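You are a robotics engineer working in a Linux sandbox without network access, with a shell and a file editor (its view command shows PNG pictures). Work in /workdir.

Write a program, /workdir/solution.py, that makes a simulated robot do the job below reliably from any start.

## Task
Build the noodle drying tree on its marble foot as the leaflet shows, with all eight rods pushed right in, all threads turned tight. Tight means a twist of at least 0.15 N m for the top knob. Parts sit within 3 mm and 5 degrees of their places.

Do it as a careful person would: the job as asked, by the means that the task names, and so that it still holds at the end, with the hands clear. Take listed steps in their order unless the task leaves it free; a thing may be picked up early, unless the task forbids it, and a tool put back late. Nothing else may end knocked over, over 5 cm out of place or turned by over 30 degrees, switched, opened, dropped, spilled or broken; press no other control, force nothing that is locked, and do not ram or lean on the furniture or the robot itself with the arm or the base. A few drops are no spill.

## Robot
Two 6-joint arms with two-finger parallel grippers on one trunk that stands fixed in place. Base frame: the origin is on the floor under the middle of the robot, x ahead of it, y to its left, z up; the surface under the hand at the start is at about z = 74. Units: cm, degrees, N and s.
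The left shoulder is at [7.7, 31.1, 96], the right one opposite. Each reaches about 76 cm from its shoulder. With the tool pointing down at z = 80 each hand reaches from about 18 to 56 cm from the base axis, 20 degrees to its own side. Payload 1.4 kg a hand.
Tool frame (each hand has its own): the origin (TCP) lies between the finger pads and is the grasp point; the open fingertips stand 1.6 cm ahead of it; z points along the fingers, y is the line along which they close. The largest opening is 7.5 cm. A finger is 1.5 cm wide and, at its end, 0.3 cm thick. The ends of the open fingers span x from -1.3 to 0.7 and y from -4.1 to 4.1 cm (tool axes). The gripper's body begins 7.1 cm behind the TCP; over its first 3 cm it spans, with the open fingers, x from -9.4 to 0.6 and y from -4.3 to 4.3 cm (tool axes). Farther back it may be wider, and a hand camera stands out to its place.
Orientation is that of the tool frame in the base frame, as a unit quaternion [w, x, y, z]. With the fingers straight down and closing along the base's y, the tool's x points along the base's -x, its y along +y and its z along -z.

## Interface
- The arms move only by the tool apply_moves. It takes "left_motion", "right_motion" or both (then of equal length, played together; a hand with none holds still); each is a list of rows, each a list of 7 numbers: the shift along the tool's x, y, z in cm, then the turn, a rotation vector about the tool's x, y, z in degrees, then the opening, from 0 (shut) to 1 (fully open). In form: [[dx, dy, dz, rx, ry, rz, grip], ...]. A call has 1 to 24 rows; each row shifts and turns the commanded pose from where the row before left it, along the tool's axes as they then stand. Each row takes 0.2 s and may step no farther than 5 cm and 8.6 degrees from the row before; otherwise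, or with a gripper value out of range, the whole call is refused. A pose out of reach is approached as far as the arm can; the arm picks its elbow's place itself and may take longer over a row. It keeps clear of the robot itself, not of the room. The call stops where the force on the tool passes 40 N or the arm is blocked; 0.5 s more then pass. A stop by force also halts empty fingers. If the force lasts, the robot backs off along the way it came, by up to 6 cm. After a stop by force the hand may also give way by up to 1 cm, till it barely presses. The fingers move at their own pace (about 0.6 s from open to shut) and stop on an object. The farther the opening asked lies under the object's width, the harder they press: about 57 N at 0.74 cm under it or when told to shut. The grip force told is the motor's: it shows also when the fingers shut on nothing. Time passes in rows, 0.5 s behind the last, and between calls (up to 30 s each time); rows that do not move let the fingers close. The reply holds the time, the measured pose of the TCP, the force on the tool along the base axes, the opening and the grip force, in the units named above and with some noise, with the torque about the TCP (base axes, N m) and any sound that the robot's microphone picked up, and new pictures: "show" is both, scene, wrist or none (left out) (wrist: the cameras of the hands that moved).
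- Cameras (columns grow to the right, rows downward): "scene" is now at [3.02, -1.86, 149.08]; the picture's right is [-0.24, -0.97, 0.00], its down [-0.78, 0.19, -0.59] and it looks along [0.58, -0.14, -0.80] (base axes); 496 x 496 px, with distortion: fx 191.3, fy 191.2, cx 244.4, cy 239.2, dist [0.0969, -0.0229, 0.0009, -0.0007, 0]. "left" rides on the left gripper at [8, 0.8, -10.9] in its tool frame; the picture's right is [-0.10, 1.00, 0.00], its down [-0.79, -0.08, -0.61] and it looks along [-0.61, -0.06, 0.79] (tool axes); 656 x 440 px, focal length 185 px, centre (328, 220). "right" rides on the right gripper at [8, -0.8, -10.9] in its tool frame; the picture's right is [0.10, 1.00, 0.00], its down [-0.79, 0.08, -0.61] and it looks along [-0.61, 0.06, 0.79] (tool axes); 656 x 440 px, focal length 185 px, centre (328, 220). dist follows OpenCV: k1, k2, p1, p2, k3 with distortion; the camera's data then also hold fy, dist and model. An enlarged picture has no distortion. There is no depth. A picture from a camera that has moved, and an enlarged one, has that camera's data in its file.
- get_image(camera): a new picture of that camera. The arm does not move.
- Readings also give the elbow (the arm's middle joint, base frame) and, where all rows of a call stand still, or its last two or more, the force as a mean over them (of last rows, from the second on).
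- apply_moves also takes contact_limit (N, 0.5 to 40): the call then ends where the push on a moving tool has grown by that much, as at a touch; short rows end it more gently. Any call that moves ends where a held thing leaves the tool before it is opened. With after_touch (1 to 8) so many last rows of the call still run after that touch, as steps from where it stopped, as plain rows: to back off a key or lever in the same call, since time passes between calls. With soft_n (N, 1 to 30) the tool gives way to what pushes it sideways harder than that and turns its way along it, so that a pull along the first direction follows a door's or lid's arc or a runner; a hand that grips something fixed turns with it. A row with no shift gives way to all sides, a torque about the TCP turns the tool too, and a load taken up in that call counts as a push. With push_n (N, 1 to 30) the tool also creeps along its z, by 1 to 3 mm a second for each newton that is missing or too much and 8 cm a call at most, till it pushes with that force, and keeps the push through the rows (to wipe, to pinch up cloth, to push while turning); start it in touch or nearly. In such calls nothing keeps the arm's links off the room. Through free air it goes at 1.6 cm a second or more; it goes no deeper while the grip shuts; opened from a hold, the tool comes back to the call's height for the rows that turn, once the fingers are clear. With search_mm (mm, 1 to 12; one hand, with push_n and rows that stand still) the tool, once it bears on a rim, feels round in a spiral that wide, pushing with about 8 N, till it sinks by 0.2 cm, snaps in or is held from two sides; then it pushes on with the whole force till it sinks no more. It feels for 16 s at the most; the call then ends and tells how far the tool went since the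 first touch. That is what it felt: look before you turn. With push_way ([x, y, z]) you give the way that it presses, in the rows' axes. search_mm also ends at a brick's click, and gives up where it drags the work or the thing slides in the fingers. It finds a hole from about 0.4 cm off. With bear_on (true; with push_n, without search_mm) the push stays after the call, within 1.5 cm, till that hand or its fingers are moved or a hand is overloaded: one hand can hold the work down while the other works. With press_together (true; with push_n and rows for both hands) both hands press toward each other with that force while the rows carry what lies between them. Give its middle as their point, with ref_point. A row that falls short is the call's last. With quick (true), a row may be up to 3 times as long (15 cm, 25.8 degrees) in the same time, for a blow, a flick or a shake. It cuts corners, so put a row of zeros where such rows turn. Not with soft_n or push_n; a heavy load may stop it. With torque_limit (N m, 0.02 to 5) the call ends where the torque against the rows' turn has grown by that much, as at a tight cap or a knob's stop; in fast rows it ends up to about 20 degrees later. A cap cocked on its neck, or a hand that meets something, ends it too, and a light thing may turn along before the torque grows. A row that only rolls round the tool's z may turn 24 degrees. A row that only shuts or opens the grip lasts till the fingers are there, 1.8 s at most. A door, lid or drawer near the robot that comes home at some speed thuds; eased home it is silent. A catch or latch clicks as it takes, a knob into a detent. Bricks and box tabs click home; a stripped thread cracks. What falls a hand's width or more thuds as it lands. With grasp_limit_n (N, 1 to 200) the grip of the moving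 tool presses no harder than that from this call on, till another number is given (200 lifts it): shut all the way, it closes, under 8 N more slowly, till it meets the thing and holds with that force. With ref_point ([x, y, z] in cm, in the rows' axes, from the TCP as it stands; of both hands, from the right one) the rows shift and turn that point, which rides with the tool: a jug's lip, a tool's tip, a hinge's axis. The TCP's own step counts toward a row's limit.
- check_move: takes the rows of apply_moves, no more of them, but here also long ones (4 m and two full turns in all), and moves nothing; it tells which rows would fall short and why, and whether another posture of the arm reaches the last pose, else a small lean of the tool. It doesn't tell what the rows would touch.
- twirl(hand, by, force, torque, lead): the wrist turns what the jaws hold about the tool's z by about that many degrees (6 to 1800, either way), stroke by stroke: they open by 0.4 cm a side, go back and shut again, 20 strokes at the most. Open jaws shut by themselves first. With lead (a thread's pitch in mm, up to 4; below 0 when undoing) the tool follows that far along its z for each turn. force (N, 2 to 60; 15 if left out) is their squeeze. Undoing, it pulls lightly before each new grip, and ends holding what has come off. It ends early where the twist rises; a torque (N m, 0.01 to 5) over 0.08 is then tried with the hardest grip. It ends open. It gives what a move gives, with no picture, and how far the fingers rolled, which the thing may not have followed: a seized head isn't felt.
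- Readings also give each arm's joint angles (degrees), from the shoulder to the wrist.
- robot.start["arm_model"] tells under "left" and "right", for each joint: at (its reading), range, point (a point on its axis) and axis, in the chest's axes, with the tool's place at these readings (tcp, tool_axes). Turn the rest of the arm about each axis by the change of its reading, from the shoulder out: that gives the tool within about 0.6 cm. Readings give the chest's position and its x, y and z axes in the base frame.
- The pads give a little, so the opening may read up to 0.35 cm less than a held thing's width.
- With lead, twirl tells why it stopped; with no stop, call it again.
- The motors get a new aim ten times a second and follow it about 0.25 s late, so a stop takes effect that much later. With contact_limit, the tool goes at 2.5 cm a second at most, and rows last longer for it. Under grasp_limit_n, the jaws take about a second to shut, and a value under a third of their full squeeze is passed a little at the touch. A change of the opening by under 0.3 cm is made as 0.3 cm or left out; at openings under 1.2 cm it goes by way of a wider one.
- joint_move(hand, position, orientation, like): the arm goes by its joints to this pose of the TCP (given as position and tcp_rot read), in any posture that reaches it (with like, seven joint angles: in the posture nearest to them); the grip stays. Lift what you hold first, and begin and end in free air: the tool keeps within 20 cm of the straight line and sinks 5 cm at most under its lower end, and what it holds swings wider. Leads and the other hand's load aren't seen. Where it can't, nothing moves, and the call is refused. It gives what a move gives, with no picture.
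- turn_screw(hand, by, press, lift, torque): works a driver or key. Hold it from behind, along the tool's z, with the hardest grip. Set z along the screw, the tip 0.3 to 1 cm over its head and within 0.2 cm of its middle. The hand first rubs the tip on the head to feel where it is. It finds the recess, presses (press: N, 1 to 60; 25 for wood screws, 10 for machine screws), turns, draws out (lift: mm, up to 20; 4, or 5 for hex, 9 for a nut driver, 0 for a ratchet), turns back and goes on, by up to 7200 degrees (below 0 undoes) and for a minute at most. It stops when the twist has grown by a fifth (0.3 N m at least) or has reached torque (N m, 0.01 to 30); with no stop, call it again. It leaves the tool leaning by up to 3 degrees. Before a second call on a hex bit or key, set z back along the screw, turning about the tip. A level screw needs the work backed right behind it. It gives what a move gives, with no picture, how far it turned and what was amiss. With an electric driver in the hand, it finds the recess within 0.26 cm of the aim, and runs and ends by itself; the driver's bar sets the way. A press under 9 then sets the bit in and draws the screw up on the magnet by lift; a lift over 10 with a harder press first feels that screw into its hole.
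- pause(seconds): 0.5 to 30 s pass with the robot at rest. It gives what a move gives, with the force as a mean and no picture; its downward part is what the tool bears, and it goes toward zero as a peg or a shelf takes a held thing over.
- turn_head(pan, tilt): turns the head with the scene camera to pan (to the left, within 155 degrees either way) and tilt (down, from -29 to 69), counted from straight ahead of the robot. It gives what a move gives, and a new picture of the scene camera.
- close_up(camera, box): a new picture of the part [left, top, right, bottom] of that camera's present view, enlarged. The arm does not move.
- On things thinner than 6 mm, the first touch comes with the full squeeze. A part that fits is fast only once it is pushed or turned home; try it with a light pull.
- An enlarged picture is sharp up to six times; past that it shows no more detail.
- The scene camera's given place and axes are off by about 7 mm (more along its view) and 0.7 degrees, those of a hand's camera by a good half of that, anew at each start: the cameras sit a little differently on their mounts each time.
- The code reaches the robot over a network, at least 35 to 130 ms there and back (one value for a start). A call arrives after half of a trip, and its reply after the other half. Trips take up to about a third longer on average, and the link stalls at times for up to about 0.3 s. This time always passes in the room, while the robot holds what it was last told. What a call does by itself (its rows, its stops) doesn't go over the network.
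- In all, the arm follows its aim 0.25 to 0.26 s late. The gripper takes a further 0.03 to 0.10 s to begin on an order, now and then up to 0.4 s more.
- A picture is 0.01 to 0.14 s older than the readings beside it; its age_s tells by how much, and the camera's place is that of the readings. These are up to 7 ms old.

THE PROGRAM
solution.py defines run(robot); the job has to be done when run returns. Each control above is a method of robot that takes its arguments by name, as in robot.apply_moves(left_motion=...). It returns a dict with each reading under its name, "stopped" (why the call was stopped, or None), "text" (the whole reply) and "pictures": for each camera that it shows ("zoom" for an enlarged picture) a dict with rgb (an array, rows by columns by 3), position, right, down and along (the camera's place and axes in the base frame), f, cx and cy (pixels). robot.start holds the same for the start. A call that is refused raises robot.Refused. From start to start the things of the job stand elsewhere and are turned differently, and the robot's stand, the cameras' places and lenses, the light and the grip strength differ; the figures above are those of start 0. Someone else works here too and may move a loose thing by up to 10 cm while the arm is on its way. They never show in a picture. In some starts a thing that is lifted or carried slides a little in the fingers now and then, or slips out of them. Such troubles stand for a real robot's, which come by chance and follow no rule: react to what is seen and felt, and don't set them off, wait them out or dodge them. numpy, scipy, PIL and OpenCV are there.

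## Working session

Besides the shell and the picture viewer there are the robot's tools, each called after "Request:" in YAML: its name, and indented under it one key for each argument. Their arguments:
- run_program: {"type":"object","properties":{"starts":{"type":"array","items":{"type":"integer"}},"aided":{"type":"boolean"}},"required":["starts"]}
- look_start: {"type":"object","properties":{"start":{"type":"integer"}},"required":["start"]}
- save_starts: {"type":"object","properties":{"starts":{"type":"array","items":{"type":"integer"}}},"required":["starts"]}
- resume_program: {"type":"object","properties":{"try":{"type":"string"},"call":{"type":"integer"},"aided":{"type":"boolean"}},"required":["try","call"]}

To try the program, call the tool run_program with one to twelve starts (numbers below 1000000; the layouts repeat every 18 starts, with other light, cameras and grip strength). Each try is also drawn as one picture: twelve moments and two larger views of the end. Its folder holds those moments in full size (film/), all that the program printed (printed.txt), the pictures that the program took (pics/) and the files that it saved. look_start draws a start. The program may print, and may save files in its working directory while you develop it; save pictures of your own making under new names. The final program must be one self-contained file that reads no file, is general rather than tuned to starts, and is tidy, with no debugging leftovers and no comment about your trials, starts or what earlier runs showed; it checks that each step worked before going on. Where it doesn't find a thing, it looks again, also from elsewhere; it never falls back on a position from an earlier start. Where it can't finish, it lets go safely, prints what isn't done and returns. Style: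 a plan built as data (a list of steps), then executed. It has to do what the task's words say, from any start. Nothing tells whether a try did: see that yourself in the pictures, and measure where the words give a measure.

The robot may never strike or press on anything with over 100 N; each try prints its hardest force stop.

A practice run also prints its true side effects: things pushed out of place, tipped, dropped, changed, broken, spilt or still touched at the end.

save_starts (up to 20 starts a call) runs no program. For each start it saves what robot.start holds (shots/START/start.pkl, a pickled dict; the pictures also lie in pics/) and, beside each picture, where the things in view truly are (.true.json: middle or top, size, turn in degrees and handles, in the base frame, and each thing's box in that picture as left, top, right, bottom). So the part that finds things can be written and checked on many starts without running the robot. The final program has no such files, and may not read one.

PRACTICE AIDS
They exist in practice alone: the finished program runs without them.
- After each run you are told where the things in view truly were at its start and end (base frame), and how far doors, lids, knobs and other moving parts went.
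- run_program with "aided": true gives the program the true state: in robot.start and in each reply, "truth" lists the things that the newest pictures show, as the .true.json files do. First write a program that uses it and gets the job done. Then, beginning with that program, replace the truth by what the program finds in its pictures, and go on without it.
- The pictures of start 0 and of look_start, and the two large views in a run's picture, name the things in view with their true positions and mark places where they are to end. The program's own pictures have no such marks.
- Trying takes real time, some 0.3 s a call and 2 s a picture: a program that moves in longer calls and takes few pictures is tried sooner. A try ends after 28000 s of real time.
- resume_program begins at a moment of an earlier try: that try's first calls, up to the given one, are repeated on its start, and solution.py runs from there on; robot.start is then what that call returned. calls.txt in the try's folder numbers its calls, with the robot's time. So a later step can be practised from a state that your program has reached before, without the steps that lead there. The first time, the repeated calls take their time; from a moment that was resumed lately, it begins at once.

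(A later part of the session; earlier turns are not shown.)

Request:
resume_program:
  try: "036_start24"
  call: 652

```text
start 24: the program ran to its end; ended at 1280 s after 86 calls; force stops 0; side effects: none; picture: runs/038_start24/film.png
truly, at the start (base frame, cm): marble foot middle [47.5, -0.2, 75.6], turned -88.0 degrees; noodle post middle [55.7, -28.2, 76.2], turned -84.0 degrees; dark hub middle [36.8, -16.0, 76.3], turned 28.0 degrees; hub spacer middle [50.3, -40.0, 76.7], turned -116.0 degrees; red hub middle [36.0, -36.5, 76.3], turned 83.0 degrees; drying rod middle [32.8, 24.6, 76.3], turned 7.0 degrees; drying rod middle [36.2, 25.0, 76.3], turned 7.0 degrees; drying rod middle [39.6, 25.4, 76.3], turned 7.0 degrees; drying rod middle [42.9, 25.8, 76.3], turned 7.0 degrees; drying rod middle [46.3, 26.2, 76.3], turned 7.0 degrees; drying rod middle [49.7, 26.6, 76.3], turned 7.0 degrees; drying rod middle [53.1, 27.0, 76.3], turned 7.0 degrees; drying rod middle [56.5, 27.4, 76.3], turned 7.0 degrees; lifting stick middle [50.1, -27.5, 76.3], turned -73.0 degrees; top knob middle [35.1, -44.4, 76.7], turned -172.0 degrees; rod board middle [44.6, 26.0, 75.1], turned -83.0 degrees
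truly, at the end (base frame, cm): marble foot middle [53.2, -2.8, 75.6], turned -85.0 degrees; noodle post middle [53.1, -2.8, 87.3], turned 5.0 degrees; dark hub middle [53.1, -2.8, 91.3], turned 95.0 degrees; hub spacer middle [53.1, -2.8, 94.3], turned -175.0 degrees; red hub middle [53.1, -2.8, 97.3], turned 140.0 degrees; drying rod middle [59.6, -7.8, 96.9], turned 54.0 degrees; drying rod middle [52.5, 5.0, 91.0], turned 3.0 degrees; drying rod middle [58.5, 3.3, 97.0], turned -43.0 degrees; drying rod middle [54.0, -10.6, 91.0], turned 8.0 degrees; drying rod middle [61.2, -2.2, 91.0], turned -86.0 degrees; drying rod middle [45.3, -3.6, 91.0], turned -82.0 degrees; drying rod middle [47.7, -9.0, 97.0], turned -39.0 degrees; drying rod middle [46.8, 2.4, 96.9], turned 47.0 degrees; lifting stick middle [48.6, -8.3, 82.0], turned 4.0 degrees; top knob middle [53.1, -2.8, 100.3], turned -154.0 degrees
Stopped the rod 5 is not right home, and cannot be reached
```

```bash
cd /workdir; grep "REVIEW\|  rv\|>>" runs/038_start24/dbg.txt | head -60; wc -l src/*.py; cat dev/e_x.py
```

```text
  rv left rod 6 0.08 cos 0.31
  rv left rod 5 0.30 cos 0.15
  rv left rod 7 0.21 cos 0.04
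  rv left rod 3 0.10 cos 0.09
  rv left rod 2 0.02 cos 0.14
  rv left rod 4 -0.02 cos 0.01
  rv left rod 1 -0.11 cos 0.64
  rv left rod 8 0.10 cos 0.49
  rv right rod 6 0.03 cos 0.11
  rv right rod 5 0.31 cos 0.11
  rv right rod 7 0.12 cos 0.21
  rv right rod 3 0.07 cos 0.15
  rv right rod 2 -0.00 cos 0.00
  rv right rod 4 0.09 cos 0.12
  rv right rod 1 0.13 cos 0.03
  rv right rod 8 0.07 cos 0.06
REVIEW rod 5 dark hub 5 True [ 0.04  0.01  0.31 -1.35 -3.22 -0.04] doubt [0.03 0.05 0.02] True
REVIEW rod 2 dark hub 95 True [ 0.06  0.02 -0.    0.35 -2.39 -0.02] doubt [0.05 0.03 0.02] False
REVIEW rod 6 dark hub -175 True [ 0.06  0.    0.03  1.51 -2.74 -0.13] doubt [0.02 0.04 0.02] False
REVIEW rod 4 dark hub -85 True [ 0.05 -0.04  0.09  1.48 -2.7   0.03] doubt [0.05 0.04 0.02] False
REVIEW rod 1 red hub -40 True [ 0.03 -0.06  0.13  2.62 -3.34 -0.02] doubt [0.05 0.05 0.02] False
REVIEW rod 3 red hub 50 True [ 0.05  0.01  0.08 -1.53 -3.23  0.02] doubt [0.05 0.05 0.02] False
REVIEW rod 8 red hub 140 True [ 0.06  0.01  0.07  0.75 -3.08  0.01] doubt [0.04 0.04 0.02] False
REVIEW rod 7 red hub -130 True [ 0.05 -0.03  0.11 -0.12 -2.69  0.08] doubt [0.05 0.04 0.02] False
>> Stopped the rod 5 is not right home, and cannot be reached
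    96 src/a_geom.py
   186 src/b_shape.py
   120 src/c_parts.py
   230 src/c_view.py
   162 src/c_wfind.py
    76 src/d_kin.py
   163 src/e_belief.py
   179 src/f_plan.py
   184 src/g_arm.py
   168 src/h_cell.py
    51 src/i_watch.py
   149 src/i_xfind.py
   160 src/j_hold.py
   142 src/k_skills.py
   239 src/l_fit.py
   135 src/m_screw.py
   136 src/n_steps.py
  2576 total
import glob
def main(robot):
    d=open('/workdir/dev/which.txt').read().split()
    cell=restore(robot,f'/workdir/runs/{d[0]}/ck_{d[1]}.pkl');step=PLAN[7]
    if len(d)==2:
        used=[cell.belief[n][:3,3] for n in RODS if cell.belief.parents[n]=='red hub']
        for seat in step.seats:
            if min(norm((cell.belief['red hub']@seat)[:3,3]-u) for u in used)>.8: persist(cell,Fitting(cell,step,seat).run)
    go_on(cell,8)
```

```bash
cd /workdir; cat src/n_steps.py; cat src/l_fit.py
```

```text
# ---------------------------------------------------------------- the plan

@dataclass
class Step:
    """One picture of the leaflet. Lengths are in cm, along the way on which the part goes in."""
    text: str
    part: str
    base: str
    seats: list            # the part's poses in the base's frame
    stroke: float          # from the mouth to the seat
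    lead: float            # once this far in, the part has found its way
    margin: float          # what to take into a picture around the mouth
    force: float = 7.0     # N, the firmest push
    give: float = 0.1      # how far the seat gives way to a push
    leeway: float = 0.3    # how far the part may seem to be short of its seat
    skill: type = Fitting

    def carry_out(self, cell):
        """Fill the seats, those first that are farthest from the left arm."""
        def distance(seat):
            return norm(apply(cell.belief[self.base] @ seat, 10 * Z) - arm_base('left'))

        for seat in sorted(self.seats, key=distance, reverse=True):
            persist(cell, self.skill(cell, self, seat).run)


@dataclass
class Review:
    """A last look at the seats of some steps, whose parts may have been nudged since."""
    text: str
    steps: list

    def amiss(self, cell):
        checks = [Rechecking(cell, step, seat) for step in self.steps for seat in step.seats]
        checks[0].allow_play()
        for arm in cell.arms.values():
            rest(cell.other(arm))
            for check in sorted(checks, key=lambda check: heading(check.seat[:3, 2]) % 180):
                check.measure_with(arm)
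        return [check for check in checks if check.amiss()]

    def carry_out(self, cell):
        for _ in range(3):
            checks = persist(cell, lambda: self.amiss(cell))
            for check in checks:
                persist(cell, check.run)
            if not checks:
                break


def onto_post(text, part, height, degrees=0, **more):
    seat = shift(z=SHOULDER + height) @ turn(Z, degrees)
    return Step(text, part, 'post', [seat], POST_LENGTH - SHOULDER - height, **more)


def rods_into(hub, floor):
    seats = [frame(level(90 * k) * floor + Z * HUB_HEIGHT / 2, level(90 * k), Z) for k in range(4)]
    return Step(f'push four rods into the {hub}', 'rod', hub, seats, HUB_RADIUS - floor, 1.3, 3.0,
                force=2.5, give=0.3, leeway=0.2)


TRUNK_STEPS = [
    Step('stand the lifting stick in the foot', 'stick', 'foot', [shift(*STICK_HOLE, -STICK_HOLE_DEPTH)],
         STICK_HOLE_DEPTH, 0.8, 2.0),
    Step('stand the post in the foot', 'post', 'foot', [shift(z=-POST_HOLE_DEPTH)], POST_HOLE_DEPTH, 0.8, 2.6),
    onto_post('slide the dark hub onto the post', 'dark hub', 0, lead=2.0, margin=3.8),
    onto_post('slide the spacer onto the post', 'spacer', HUB_HEIGHT, lead=2.0, margin=2.4),
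    onto_post('slide the red hub onto the post', 'red hub', HUB_HEIGHT + SPACER_HEIGHT, 45, lead=2.0, margin=3.8),
    onto_post('screw the knob on tight', 'knob', 2 * HUB_HEIGHT + SPACER_HEIGHT, lead=0.2, margin=2.4,
              force=4.0, leeway=0.2, skill=Screwing),
]
ROD_STEPS = [rods_into('dark hub', 0.8), rods_into('red hub', 1.13)]
PLAN = [*TRUNK_STEPS, *ROD_STEPS, Review('make sure that all eight rods are right in', ROD_STEPS)]


def persist(cell, action, tries=6):
    """Carry an action out; after a trouble, take stock and try again."""
    for left in reversed(range(tries)):
        try:
            return action()
        except Missing:
            raise
        except Trouble as trouble:
            print(f'Trouble: {trouble}.')
            if not left:
                raise
            if isinstance(trouble, Lost):
                cell.forget(trouble.name)
                spot(cell, scene_from_above(cell), trouble.name)


def get_ready(cell):
    for arm in cell.arms.values():
        arm.glide(shift(z=max(0, 96 - arm.tool[2, 3])) @ arm.tool)
    survey(cell)
    for arm in cell.arms.values():
        persist(cell, lambda: (cell.knows('foot') or find(cell, 'foot'), calibrate(cell, arm)))
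    for name in PARTS:
        if not cell.knows(name):
            persist(cell, lambda: find(cell, name))


def lay_out(cell, steps):
    """While nothing stands in the way yet, move the parts that could not be taken in their turn."""
    built = {}
    for step in steps:
        seat = built.get(step.base, cell.belief[step.base]) @ step.seats[0]
        with contextlib.suppress(Missing):    # it may yet come free when the parts before it are gone
            persist(cell, lambda: way_to_take(cell, step.part, lambda: seat, step.stroke, built))
        built[step.part] = seat


def stand_clear(cell):
    """Set down whatever is held, and take the hands away."""
    for arm in cell.arms.values():
        try:
            if arm.held:
                put_away(cell, arm)
            rest(arm)
        except Exception as trouble:
            print(f'The {arm.hand} hand is not clear: {trouble}.')


def run(robot):
    cell, to_do = Cell(robot), list(PLAN)
    try:
        get_ready(cell)
        lay_out(cell, TRUNK_STEPS)
        while to_do:
            to_do[0].carry_out(cell)
            print(f'Done: {to_do.pop(0).text}.')
    except Exception as trouble:    # whatever it is, the hands are still taken away
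        print(f'Stopped: {trouble}.')
    stand_clear(cell)
    for step in to_do:
        print(f'Not done: {step.text}.')
# ---------------------------------------------------------------- fitting a held part

class Fitting:
    """The filling of one seat. Heights count back along the seat's z axis."""

    def __init__(self, cell, step, place):
        self.cell, self.belief, self.step, self.place = cell, cell.belief, step, place
        self.arm = self.name = None

    @property
    def helper(self):
        return self.cell.other(self.arm)

    @property
    def seat(self):
        return self.belief[self.step.base] @ self.place

    @property
    def tip(self):
        return self.arm.grip[:3, 3]

    def at(self, height, wiggle=np.eye(4)):
        return self.seat @ shift(z=height) @ wiggle @ inv(self.arm.grip)

    def height(self):
        return float((inv(self.seat) @ self.belief[self.name])[2, 3])

    def mouth(self, *heights):
        return apply(self.seat, [(0, 0, self.step.stroke + height) for height in heights])

    def look(self, camera, close=False, least=0.4):
        """Look at the seat's mouth and the part, or only its tip; tell which of the two were there."""
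        points = self.mouth(-0.7, 1.5)
        if not close:
            points = np.vstack([points, apply(self.belief[self.name], shape_of(self.name).corners())])
        names = self.step.base, self.name
        return set(self.cell.look(camera, *names, points=points, margin=self.step.margin, least=least))

    def allow_play(self):
        """The post has play in the foot, and so has what is on it."""
        if self.step.base != 'foot':
            self.belief.loosen('post', doubt(0.02, (0.25, 0.25, 0.7)))

    def allow_slide(self, cm, degrees):
        self.belief.loosen(self.name, doubt((cm, 0.01, cm), (0.1, degrees, 0.1), self.arm.tool))

    def choose_twin(self):
        return Reach(self.cell, self.arm, self.name).fitting(self.seat, self.step.stroke, inv(self.arm.grip))[1]

    def fetch(self):
        """Have the part in a hand, held so that it can go in."""
        cell, step = self.cell, self.step
        if not any(arm.held and kind_of(arm.held) == step.part for arm in cell.arms.values()):
            take(cell, way_to_take(cell, step.part, lambda: self.seat, step.stroke))
        self.arm = next(arm for arm in cell.arms.values() if arm.held)
        self.name = self.arm.held
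        rest(self.helper)
        twin = self.choose_twin()
        if twin is None:
            put_away(cell, self.arm)
            raise Trouble(f'the {self.name} was held so that it could not be fitted')
        self.place = self.place @ twin

    def bring_helper(self):
        axis, mouth = self.seat[:3, 2], self.mouth(0, 0.7, 1.4, 2.5)
        sight = np.cross(np.cross(axis, mouth[0] - self.belief[self.arm.camera][:3, 3]), axis)
        watch(self.cell, self.helper, mouth, across(axis, sight), skip=[self.name, self.step.base])

    def line_up(self):
        """Bring the part just before the mouth, seen from both hands."""
        arm, stroke, both = self.arm, self.step.stroke, {self.name, self.step.base}
        self.allow_play()
        self.allow_slide(0.25, 2.5)
        seen = self.look(arm.camera)
        if self.name not in seen:
            self.allow_slide(0.8, 9)
            seen |= self.look(arm.camera)
        if seen == both:
            arm.glide(self.at(stroke + 1.0))
        self.bring_helper()
        seen |= self.look(self.helper.camera)
        if self.step.base not in seen:
            raise Lost('foot', f'the {self.step.base} is not where it was')
        if self.name not in seen:
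            put_away(self.cell, arm)
            raise Trouble(f'the {self.name} shifted in the fingers')
        arm.settle(self.at(stroke + 0.5), self.tip, within=0.15)
        for camera in (arm.camera, self.helper.camera):
            self.look(camera, close=True)

    def push(self, poses, force):
        self.arm.move(*poses, load=-force * self.seat[:3, 2], point=self.tip)

    def circle(self, height, radius, twist, turns=2):
        angles = np.arange(6 * turns + 1) * 60
        sizes = np.r_[np.linspace(0.6, 1, len(angles) - 1), 0]
        return [self.at(height, pose(level(a) * radius * s, rot(Z * twist * s * np.sin(np.radians(a / 2)))))
                for a, s in zip(angles, sizes)]

    def enter(self):
        """Lead the part in by its chamfer; tell whether it went in."""
        stroke, goal = self.step.stroke, self.step.stroke - self.step.lead
        self.arm.settle(self.at(stroke + 0.3), self.tip, within=0.1)
        self.push([self.at(h) for h in np.arange(stroke, goal - 0.5, -0.2)], 0.5)
        for share, radius in ((0.3, 0.2), (0.6, 0.35)):
            if self.height() > goal:
                self.push(self.circle(self.height() - 0.4, radius, 2), share * self.step.force)
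        return self.height() < goal

    def slide_home(self):
        """Push on, harder where it sticks, till the part stands under the full force."""
        force = 1.0
        for _ in range(30):
            before = self.height()
            stride = float(np.clip(before - 0.2, 0.4, 1.8))
            poses = [self.at(before - d) for d in np.linspace(0, stride, 5)[1:]]
            if force > 3 and before > 0.3:
                poses += self.circle(before - stride, 0.15, 1.5, turns=1)
            self.push(poses, force)
            if before - self.height() > 0.4 * stride + 0.1 and self.height() > -1:
                force = max(1.0, force - 2)
            elif force < self.step.force:
                force = min(self.step.force, force + 3)
            else:
                break
        self.arm.move(self.at(max(self.height(), -self.step.give)))
        return self.height() < 0.45

    def back_out(self):
        self.arm.glide(self.at(self.step.stroke + 2.0), step=0.8)

    def let_go(self):
        self.arm.release(self.step.base)
        self.arm.set_gap(gap_for(self.name))
        self.arm.glide(self.arm.tool @ shift(z=-RETREAT))

    def insert(self):
        """Bring the part to its seat and into it."""
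        self.arm.travel(self.at(self.step.stroke + 2.5))
        for _ in range(4):
            self.line_up()
            if self.enter() and self.slide_home():
                return self.let_go()
            self.back_out()
        put_away(self.cell, self.arm)
        raise Trouble(f'the {self.name} would not go in')

    def suppose(self, height):
        """Take the part to be in its seat, at about this height."""
        cov = doubt((0.06, 0.06, 0.35), (1, 1, 1.5), self.place)
        self.belief.put(self.name, self.place @ shift(z=height), cov, self.step.base)

    def check(self, *expected):
        """Look for the part where it was let go, at one height after another; gives its height over the seat."""
        belief, cameras = self.belief, (self.arm.camera, self.helper.camera)
        self.allow_play()
        for second_view, height in itertools.product((False, True), expected):
            self.suppose(height)
            if second_view:
                corners = apply(belief[self.name], shape_of(self.name).corners())
                watch(self.cell, self.helper, corners, along(corners[0] - arm_base(self.helper.hand)), [self.name])
            if any([self.name in self.look(camera, least=0.55) for camera in cameras]):
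                return self.height()
        raise Lost(self.name, f'the {self.name} did not stay in its place')

    def push_again(self):
        """Take hold of the part where it sits, in the easiest way, and push it home."""
        cell, name = self.cell, self.name
        ways = [(*grasps[0], arm) for arm, grasps in Errand(cell, name, self.seat, -2).grasps.items() if grasps]
        if not ways:
            raise Missing(f'the {name} is not right home, and cannot be reached')
        _, grasp, arm = min(ways, key=lambda way: way[0])
        twin = Reach(cell, arm, name).fitting(self.seat, -2, grasp)[1]
        rename_axes(self.belief, name, self.belief[name] @ twin)
        self.arm, self.place, arm.opening = arm, self.place @ twin, gap_for(name) / OPEN
        rest(self.helper)
        arm.travel(self.belief[name] @ grasp @ shift(z=-RETREAT))
        self.look(arm.camera)
        arm.settle(self.belief[name] @ grasp @ shift(z=-RETREAT), within=0.15)
        arm.glide(self.belief[name] @ grasp)
        grip_part(arm, name)
        self.slide_home()
        self.let_go()
        self.view_with(self.helper)

    def view_with(self, arm):
        """Bring a free hand to where it sees the fitted part square from the side."""
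        axis, length = self.seat[:3, 2], shape_of(self.name).corners()[:, 2].max()
        points = np.vstack([self.mouth(0), apply(self.seat, np.outer((0.5, 1, 1), length * Z))])
        watch(self.cell, arm, points, lambda sight: 3 * (sight @ axis) ** 2, [self.name, self.step.base], stay=0.6)

    def finish(self):
        """Make sure that the part is right home. The more pushes it has stood, the more is put down to the cameras."""
        pushes = 0
        while self.check(0, self.height()) > self.step.leeway + 0.06 * pushes:
            if pushes == 3:
                raise Missing(f'the {self.name} does not go right home')
            self.push_again()
            pushes += 1

    def run(self):
        """Go on from wherever the last attempt got to."""
        find(self.cell, 'foot')
        if self.belief.parents.get(self.name) != self.step.base:
            self.fetch()
            try:
                self.insert()
            except Slipped:
                if norm((inv(self.seat) @ self.belief[self.name])[:2, 3]) > 0.6 or self.height() > self.step.stroke + 1:
                    raise
                print(f'The {self.name} slipped at the mouth of its seat.')
                self.belief.attach(self.name, self.step.base)
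                self.arm.set_gap(gap_for(self.name))
                self.arm.glide(self.arm.tool @ shift(z=-RETREAT))
        self.finish()


class Rechecking(Fitting):
    """A second look at a seat that has been filled."""

    def __init__(self, cell, step, place):
        super().__init__(cell, step, place)
        fitted = [name for name in cell.things if kind_of(name) == step.part and cell.belief.parents[name] == step.base]
        self.name = min(fitted, key=lambda name: norm(cell.belief[name][:3, 3] - self.seat[:3, 3]))
        self.arm, self.seen = cell.arms['left'], False
        self.suppose(0)

    def measure_with(self, arm):
        self.view_with(arm)
        self.cell.look(arm.camera, 'foot', 'post')
        self.seen |= self.name in self.look(arm.camera, least=0.55)

    def amiss(self):
        return not self.seen or self.height() > self.step.leeway

    def run(self):
        if self.seen and self.belief.parents[self.name] == self.step.base:
            self.push_again()
        super().run()
```

```bash
cd /workdir; cat src/j_hold.py src/k_skills.py src/i_watch.py
```

```text
# ---------------------------------------------------------------- ways to hold a part

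@dataclass(frozen=True)
class Holding:
    """How a kind of part may be held: lean from its axis, height on it, depth short of the TCP."""
    width: float
    leans: tuple
    heights: tuple
    depths: tuple
    turns: int = 4
    length: float = 0.0    # given where either end may be up
    skews: tuple = (0,)    # degrees by which the fingers may be askew of its faces as they shut

    @functools.cache
    def twins(self, flips=True):
        """The moves that leave the part looking the same."""
        twins = [turn(Z, 360 * k / self.turns) for k in range(self.turns)]
        if self.length and flips:
            twins += [S @ shift(z=self.length) @ turn(Y, 180) for S in twins]
        return twins


UPRIGHT_LEANS = (35, 25, 15, 45, 55, 65, 80, 95, 110, 125, 0, -15, -30, -45, -60, -75, -90, -110)
LONG_LEANS = (65, 58, 75, 85, 95, 105, 120, -60, -80, -100, -120)
SKEWS = (0, -7, 7, -13, 13)
HUB_HOLDING = Holding(6.0, (35, 25, 15, 45, 55, 70, 90, 0, -15, -30), (1.7,), (0.2, 0.6, 1.0), length=HUB_HEIGHT)
HOLDING = {
    'stick': Holding(1.0, LONG_LEANS, (8, 7, 9.5, 11), (0.7, 1.0, 1.3), skews=SKEWS),
    'post': Holding(2.4, LONG_LEANS, (9, 8, 10.5, 12, 13.5), (0.7, 1.0, 1.3), skews=SKEWS),
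    'dark hub': HUB_HOLDING, 'red hub': HUB_HOLDING,
    'spacer': Holding(2.6, UPRIGHT_LEANS[:-2], (2.0,), (0.2, 0.6, 1.0), length=SPACER_HEIGHT),
    'knob': Holding(3.25, UPRIGHT_LEANS, (2.1,), (0.0, 0.4, 0.8), turns=24),
    'rod': Holding(1.0, (75, 60, 90, 105, 118, 130, -75, -60, -95), (7.5, 6, 9.5, 5), (0.7, 1.25), 24, ROD_LENGTH),
}
HOVER, RETREAT = 5.0, 3.5


def above(T, distance):
    """A tool pose drawn away from the table, halfway between straight up and straight back."""
    return pose(distance * unit(Z - T[:3, 2])) @ T


def gap_for(name):
    return min(OPEN, HOLDING[kind_of(name)].width + 1.6)


@functools.cache
def grasps_of(kind):
    """Tool poses in a part's frame, each with a cost; the first of each list is liked best."""
    holding, grasps = HOLDING[kind], []
    palm = gripper_shape(OPEN).solids[-2:] + CAMERA_SOLIDS
    for lean, height, depth in itertools.product(holding.leans, holding.heights, holding.depths):
        cost = min(abs(lean - holding.leans[0]) / 60, 0.9) + abs(height - holding.heights[0]) / 8
        grasp = shift(z=height) @ aimed((0, 0, 0), 0, lean) @ shift(z=-depth)
        if min(solid.distance(apply(inv(grasp), part_points(kind))).min() for solid in palm) > 0.3:
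            grasps.append((cost + abs(depth - holding.depths[0]) / 2, grasp))
    return grasps


class Reach:
    """What the ways of handling one part cost one arm, with the other arm out of the way."""

    def __init__(self, cell, arm, name, moved=None):
        self.arm, self.name, self.holding = arm, name, HOLDING[kind_of(name)]
        self.body, self.room = Body(arm.hand, gap_for(name), fingers=2.5), cell.room(moved={name: None, **(moved or {})})
        self.tried = [grasp for hand, grasp in cell.tried.get(name, ()) if hand == arm.hand]

    def cheapest(self, choices, limit=np.inf):
        """Of (cost, tool poses, label) choices, the one that costs least, as (cost, label)."""
        priced = []
        for cost, poses, label in choices:
            spare = self.arm.spare(poses[0])
            spare = min(spare, *map(self.arm.spare, poses[1:])) if spare > 2 else spare
            if spare > 2:
                priced.append((cost + 2.5 * np.exp(-(spare - 2) / 7), poses, label))
        best = (limit, None)
        for cost, poses, label in sorted(priced, key=lambda c: c[0]):
            if cost < best[0]:
                clearance = self.body.clearances([joints_for(self.arm.hand, T) for T in poses], self.room).min()
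                cost += 2.5 * np.exp(-(clearance - 0.5) / 0.7) if clearance > 0.5 else np.inf
                best = (cost, label) if cost < best[0] else best
        return best if best[1] is not None else (np.inf, None)

    def taking(self, place, grasp, limit=np.inf):
        """The best twin and skew for taking the part at a place, or setting it down there, with a grasp."""
        ways = itertools.product(self.holding.twins(), self.holding.skews)
        poses = [(place @ S @ turn(Z, skew) @ grasp, S, skew) for S, skew in ways]
        return self.cheapest([(2 * abs(T[2, 1]) + abs(skew) / 20, [T, above(T, HOVER)], (S, skew))
                              for T, S, skew in poses if T[2, 2] < 0.1 and abs(T[2, 1]) < 0.45], limit)

    def fitting(self, seat, stroke, grasp):
        """The best twin for fitting the part so held into its seat, and for drawing the hand back."""
        lifted = seat @ shift(z=stroke + 2.5)
        return self.cheapest([(0.0, [lifted @ S @ grasp, seat @ S @ grasp, seat @ S @ grasp @ shift(z=-RETREAT)], S)
                              for S in self.holding.twins(flips=False)])

    def grasps(self, price):
        """The grasps for which a price is finite, with that added to their cost; those tried before cost more."""
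        priced = [(cost + price(grasp)[0] + 0.8 * sum(angle(grasp[:3, 2], old[:3, 2]) < 8 for old in self.tried), grasp)
                  for cost, grasp in grasps_of(kind_of(self.name))]
        return sorted((g for g in priced if np.isfinite(g[0])), key=lambda g: g[0])

    def choose(self, place, grasps):
        """Of some priced grasps, the one that best suits a place as well."""
        best = Choice(np.inf)
        for cost, grasp in grasps:
            taking, way = self.taking(place, grasp, best.cost - cost) if cost < best.cost else (np.inf, None)
            if way:
                best = Choice(cost + taking, self.arm, self.name, place @ way[0], way[1], grasp)
        return best


@dataclass(order=True)
class Choice:
    """An arm, the pose of a part on the table, and the skew and grasp with which it is held there."""
    cost: float
    arm: Arm = field(default=None, compare=False)
    name: str = field(default=None, compare=False)
    place: np.ndarray = field(default=None, compare=False)
    skew: float = field(default=0.0, compare=False)
    grasp: np.ndarray = field(default=None, compare=False)


class Errand:
    """The grasps with which a kind of part can go into a seat, supposing that some things have moved."""

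    def __init__(self, cell, name, seat, stroke, moved=None):
        self.cell, self.moved = cell, moved
        reaches = [Reach(cell, arm, name, moved) for arm in cell.arms.values()]
        self.grasps = {reach.arm: reach.grasps(functools.partial(reach.fitting, seat, stroke)) for reach in reaches}

    def choose(self, name, place):
        return min(Reach(self.cell, arm, name, self.moved).choose(place, grasps) for arm, grasps in self.grasps.items())


def resting_turns(kind):
    """The ways in which a kind of part may be set down."""
    upright = [] if kind in ('stick', 'post', 'rod') else [0] if kind == 'knob' else [0, 30, 60]
    lying = [] if 'hub' in kind or kind == 'knob' else range(0, 180 if HOLDING[kind].length else 360, 30)
    return [rot(Z * way) for way in upright] + [rot(Z * way) @ rot(Y * 90) for way in lying]


def free_places(cell, name, near):
    """Poses in which a part may be set down, well clear of all else; those near a point come first."""
    kind, room = kind_of(name), cell.room(moved={name: None})
    shape, things, kept = SHAPES[kind], KDTree(room.points[:, :2]), []

    def is_free(T):
        points = apply(T, part_points(kind))
        for top, halves in room.slabs:
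            beside = (np.abs(apply(inv(top), points)[:, :2]) - halves).max(axis=1)
            if beside.min() < 1.5 and (beside.max() > -1.5 or min(halves) < 9):
                return False
        return cell.table.distance(points).max() < -6.5 and things.query(points[:, :2])[0].min() > 3.5

    for spot_at in sorted(grid(np.arange(24, 57, 2.0), np.arange(-50, 51, 2.0), [TABLE]), key=lambda p: norm(p - near)):
        if all(norm(spot_at - other) > 6 for other in kept):
            places = list(filter(is_free, (pose(spot_at, R) @ pose(-shape.middle) for R in resting_turns(kind))))
            kept += [spot_at] * bool(places)
            yield from (shift(z=-room.drop(apply(T, shape.corners()))) @ T for T in places)
# ---------------------------------------------------------------- taking parts and setting them down

def rename_axes(belief, name, T):
    """Describe a symmetric part by T, another of its equal frames."""
    slot, before = belief.slots[name], belief.values[name]
    belief.values[name] = before @ inv(belief[name]) @ T
    change = np.eye(len(belief.cov))
    change[slot, slot] = lever(belief.values[name][:3, 3] - before[:3, 3])
    belief.cov = change @ belief.cov @ change.T


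def close_on(arm, name, squeeze=200):
    """Shut the fingers, and make sure that they hold the part."""
    arm.set_gap(0, grasp_limit_n=squeeze)
    width = HOLDING[kind_of(name)].width
    if not width - 0.5 < arm.gap < width + 0.25:
        arm.set_gap(gap_for(name))
        arm.glide(arm.tool @ shift(z=-RETREAT))
        text = f'the fingers missed the {name}'
        raise Trouble(text) if arm.belief.parents[name] else Lost(name, text)


def grip_part(arm, name):
    """Shut the fingers on a part; the pads centre it and square it to themselves."""
    close_on(arm, name)
    belief, arm.held = arm.belief, name
    belief.attach(name, arm.hand)
    belief.loosen(name, doubt((0.08, 0.3, 0.08), (3, 1, 3), arm.tool))
    grip = arm.grip
    along_part = -grip[:3, 3] @ grip[:3, 2]
    axis = grip[:3, 2] * (1, 0, 1)
    side = grip[:3, 0] if HOLDING[kind_of(name)].turns > 4 else np.cross(Y, axis) * np.sign(grip[1, 1])
    squared = frame(apply(grip, (0, 0, along_part)) * (1, 0, 1), axis, side) @ shift(z=-along_part)
    carry = lever(arm.tool[:3, 3] - belief[name][:3, 3])
    information = carry.T @ firmness((np.inf, 0.02, np.inf), (0.3, np.inf, 0.3), arm.tool) @ carry
    belief.relate(name, arm.hand, arm.tool @ squared, information)


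def take(cell, choice):
    """Pick a part up in the chosen way."""
    belief, arm, name, grasp = cell.belief, choice.arm, choice.name, turn(Z, choice.skew) @ choice.grasp
    cell.tried.setdefault(name, []).append((arm.hand, grasp))
    rename_axes(belief, name, choice.place)
    rest(cell.other(arm))
    arm.opening = gap_for(name) / OPEN
    for go, height in ((arm.travel, HOVER), (arm.glide, 2.0)):
        go(above(belief[name] @ grasp, height))
        if not cell.look(arm.camera, name, least=0.5):
            belief.loosen(name, lying_doubt(kind_of(name), belief[name], 0.7, 0.2, 1.5, 4))
            if not cell.look(arm.camera, name, least=0.6):
                raise Lost(name, f'the {name} is not where it was')
    arm.settle(above(belief[name] @ grasp, 2.0), within=0.15)
    arm.glide(belief[name] @ grasp, step=1.0)
    grip_part(arm, name)
    belief.loosen(name, doubt(0, (0, 0, 0.6 * choice.skew), belief[name]))
    arm.glide(above(arm.tool, HOVER))


def set_down(cell, choice):
    """Put the held part on the table in the chosen way."""
    arm, place = choice.arm, choice.place @ turn(Z, choice.skew)
    rest(cell.other(arm))
    arm.travel(above(place @ inv(arm.grip), HOVER))
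    arm.glide(shift(z=0.6) @ place @ inv(arm.grip))
    arm.glide(shift(z=-0.15) @ place @ inv(arm.grip), step=0.15)
    name = arm.release(None)
    arm.set_gap(gap_for(name))
    arm.glide(above(arm.tool, HOVER))
    cell.unsure.add(name)


def put_away(cell, arm):
    """Set the held part down where that is easy; the longer the search, the less is asked."""
    reach, best = Reach(cell, arm, arm.held), Choice(np.inf)
    for k, place in enumerate(free_places(cell, arm.held, arm.tool[:3, 3])):
        best = min(best, reach.choose(place, [(0, inv(arm.grip))]))
        if best.cost < k / 20:
            break
    if best.arm is None:
        raise Trouble(f'there is no place to set the {arm.held} down')
    set_down(cell, best)


def relay(cell, name, price):
    """Move a part to a free place for which a price is low; tell whether there was a way to."""
    reaches = [Reach(cell, arm, name) for arm in cell.arms.values()]
    here, best = cell.belief[name], (np.inf, None)
    grasps = [reach.grasps(functools.partial(reach.taking, here)) for reach in reaches]
    for k, place in enumerate(free_places(cell, name, here[:3, 3]) if any(grasps) else ()):
        first = min(reach.choose(place, some) for reach, some in zip(reaches, grasps))
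        if first.cost < best[0]:
            best = min(best, (first.cost + price(place), first), key=lambda b: b[0])
        if best[0] < 3 + k / 20:
            break
    if first := best[1]:
        take(cell, Reach(cell, first.arm, name).choose(here, [(0, first.grasp)]))
        set_down(cell, first)
    return bool(first)


def rearrange(cell, name, errand):
    """Lay a part so that it suits an errand; if it is hemmed in, move the nearest other part away first."""
    own = KDTree(apply(cell.belief[name], part_points(kind_of(name))))

    def distance(other, place):
        return own.query(apply(place, part_points(kind_of(other))))[0].min()

    if relay(cell, name, lambda place: errand.choose(name, place).cost):
        return
    others = [other for other in PARTS + RODS if other != name and cell.knows(other) and not cell.belief.parents[other]]
    for gap, other in sorted((distance(other, cell.belief[other]), other) for other in others):
        if gap < 10:
            find(cell, other)
            if relay(cell, other, lambda place: 0 if distance(other, place) > 12 else np.inf):
                return
    raise Missing(f'the {name} lies where it cannot be taken')


def loose_parts(cell, kind):
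    """The parts of a kind that may be taken next, made sure of; one that has strayed comes first."""
    names = [name for name in PARTS + RODS if kind_of(name) == kind and not cell.belief.parents.get(name)]
    for name in names:
        if cell.knows(name) and name in cell.unsure and inspect(cell, name):
            return [name]
    if not any(map(cell.knows, names)):
        find(cell, names[0])
    return list(filter(cell.knows, names))


def way_to_take(cell, kind, seat, stroke, moved=None):
    """Choose a part and a grasp that will serve to fit it, laying things out anew where there is none."""
    for arm in cell.arms.values():
        if arm.held:
            put_away(cell, arm)
    for _ in range(4):
        names = loose_parts(cell, kind)
        errand = Errand(cell, names[0], seat(), stroke, moved)
        choices = [errand.choose(name, cell.belief[name]) for name in names]
        if min(choices).arm:
            return min(choices, key=lambda c: c.cost - 0.02 * norm(c.place[:3, 3] - arm_base('right')) if c.arm else np.inf)
        rearrange(cell, names[0], errand)
    raise Missing(f'the {kind} could not be taken so that it fits')
# ---------------------------------------------------------------- looking with a free hand

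def rest_pose(hand):
    bearing = 65 * SIDE[hand]
    return aimed(arm_base(hand) + level(bearing) * 29 + 2 * Z, bearing, 15)


def rest(arm):
    if norm(offset(rest_pose(arm.hand), arm.tool)[:3]) > 3:
        arm.travel(rest_pose(arm.hand))


def vantages(arm, point, distances):
    """Tool poses from which the hand's camera has the point in view, clear of the fingers."""
    camera, bearing = mount(arm.hand)[:3, 3], heading(point - arm_base(arm.hand))
    for distance, pitch, swing, aside in itertools.product(
            distances, range(0, 91, 15), range(-75, 76, 15), (0, -28, 28)):
        ahead = camera + distance * rot(X * aside) @ rot(Y * -14) @ Z
        yield aimed(point, bearing + swing, pitch) @ pose(-ahead)


def watch(cell, arm, points, dislike, skip=(), distances=(24, 31), stay=0.3):
    """Bring a free hand to where its camera sees the points; dislike prices a line of sight."""
    middle, screens = points.mean(axis=0), cell.screens(None, [*skip, arm.hand])
    body, room, choices = arm.body(), cell.room(arm), []
    for k, T in enumerate([arm.tool, *vantages(arm, middle, distances)]):
        if arm.spare(T) > 3:
            eye = View(cell.lenses[arm.camera], T @ cell.belief.values[arm.camera])
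            if eye.inside(eye.project(points), 25).all():
                sight = middle - eye.camera[:3, 3]
                cost = dislike(unit(sight)) + norm(sight) / 25 + 2.5 * np.exp(-(arm.spare(T) - 2) / 7)
                choices.append((cost - stay * (k == 0), k, T, eye.camera[:3, 3]))
    best = (np.inf, None, None)
    for cost, k, T, eye in sorted(choices, key=lambda c: c[:2]):
        if cost < best[0] and body.clearance(joints_for(arm.hand, T), room) > (2.5 if k else 1.5):
            hidden = np.zeros(len(points), bool)
            for shape, place, grow in screens + [(gripper_shape(round(arm.gap, 1)), T, 0.1)]:
                hidden |= shape.hides(place, points, eye, grow + 0.3)
            best = min(best, (cost + 3 * hidden.mean(), k, T), key=lambda c: c[0])
    if best[1]:
        arm.travel(best[2])
    return best[1] is not None


def across(axis, other):
    """Prices a line of sight that is to run across another and a little against an axis."""
    return lambda sight: 2 * (sight @ unit(other)) ** 2 + 2 * (sight @ axis + 0.25) ** 2


def along(direction):
    return lambda sight: 3 * (1 - sight @ unit(direction))
```

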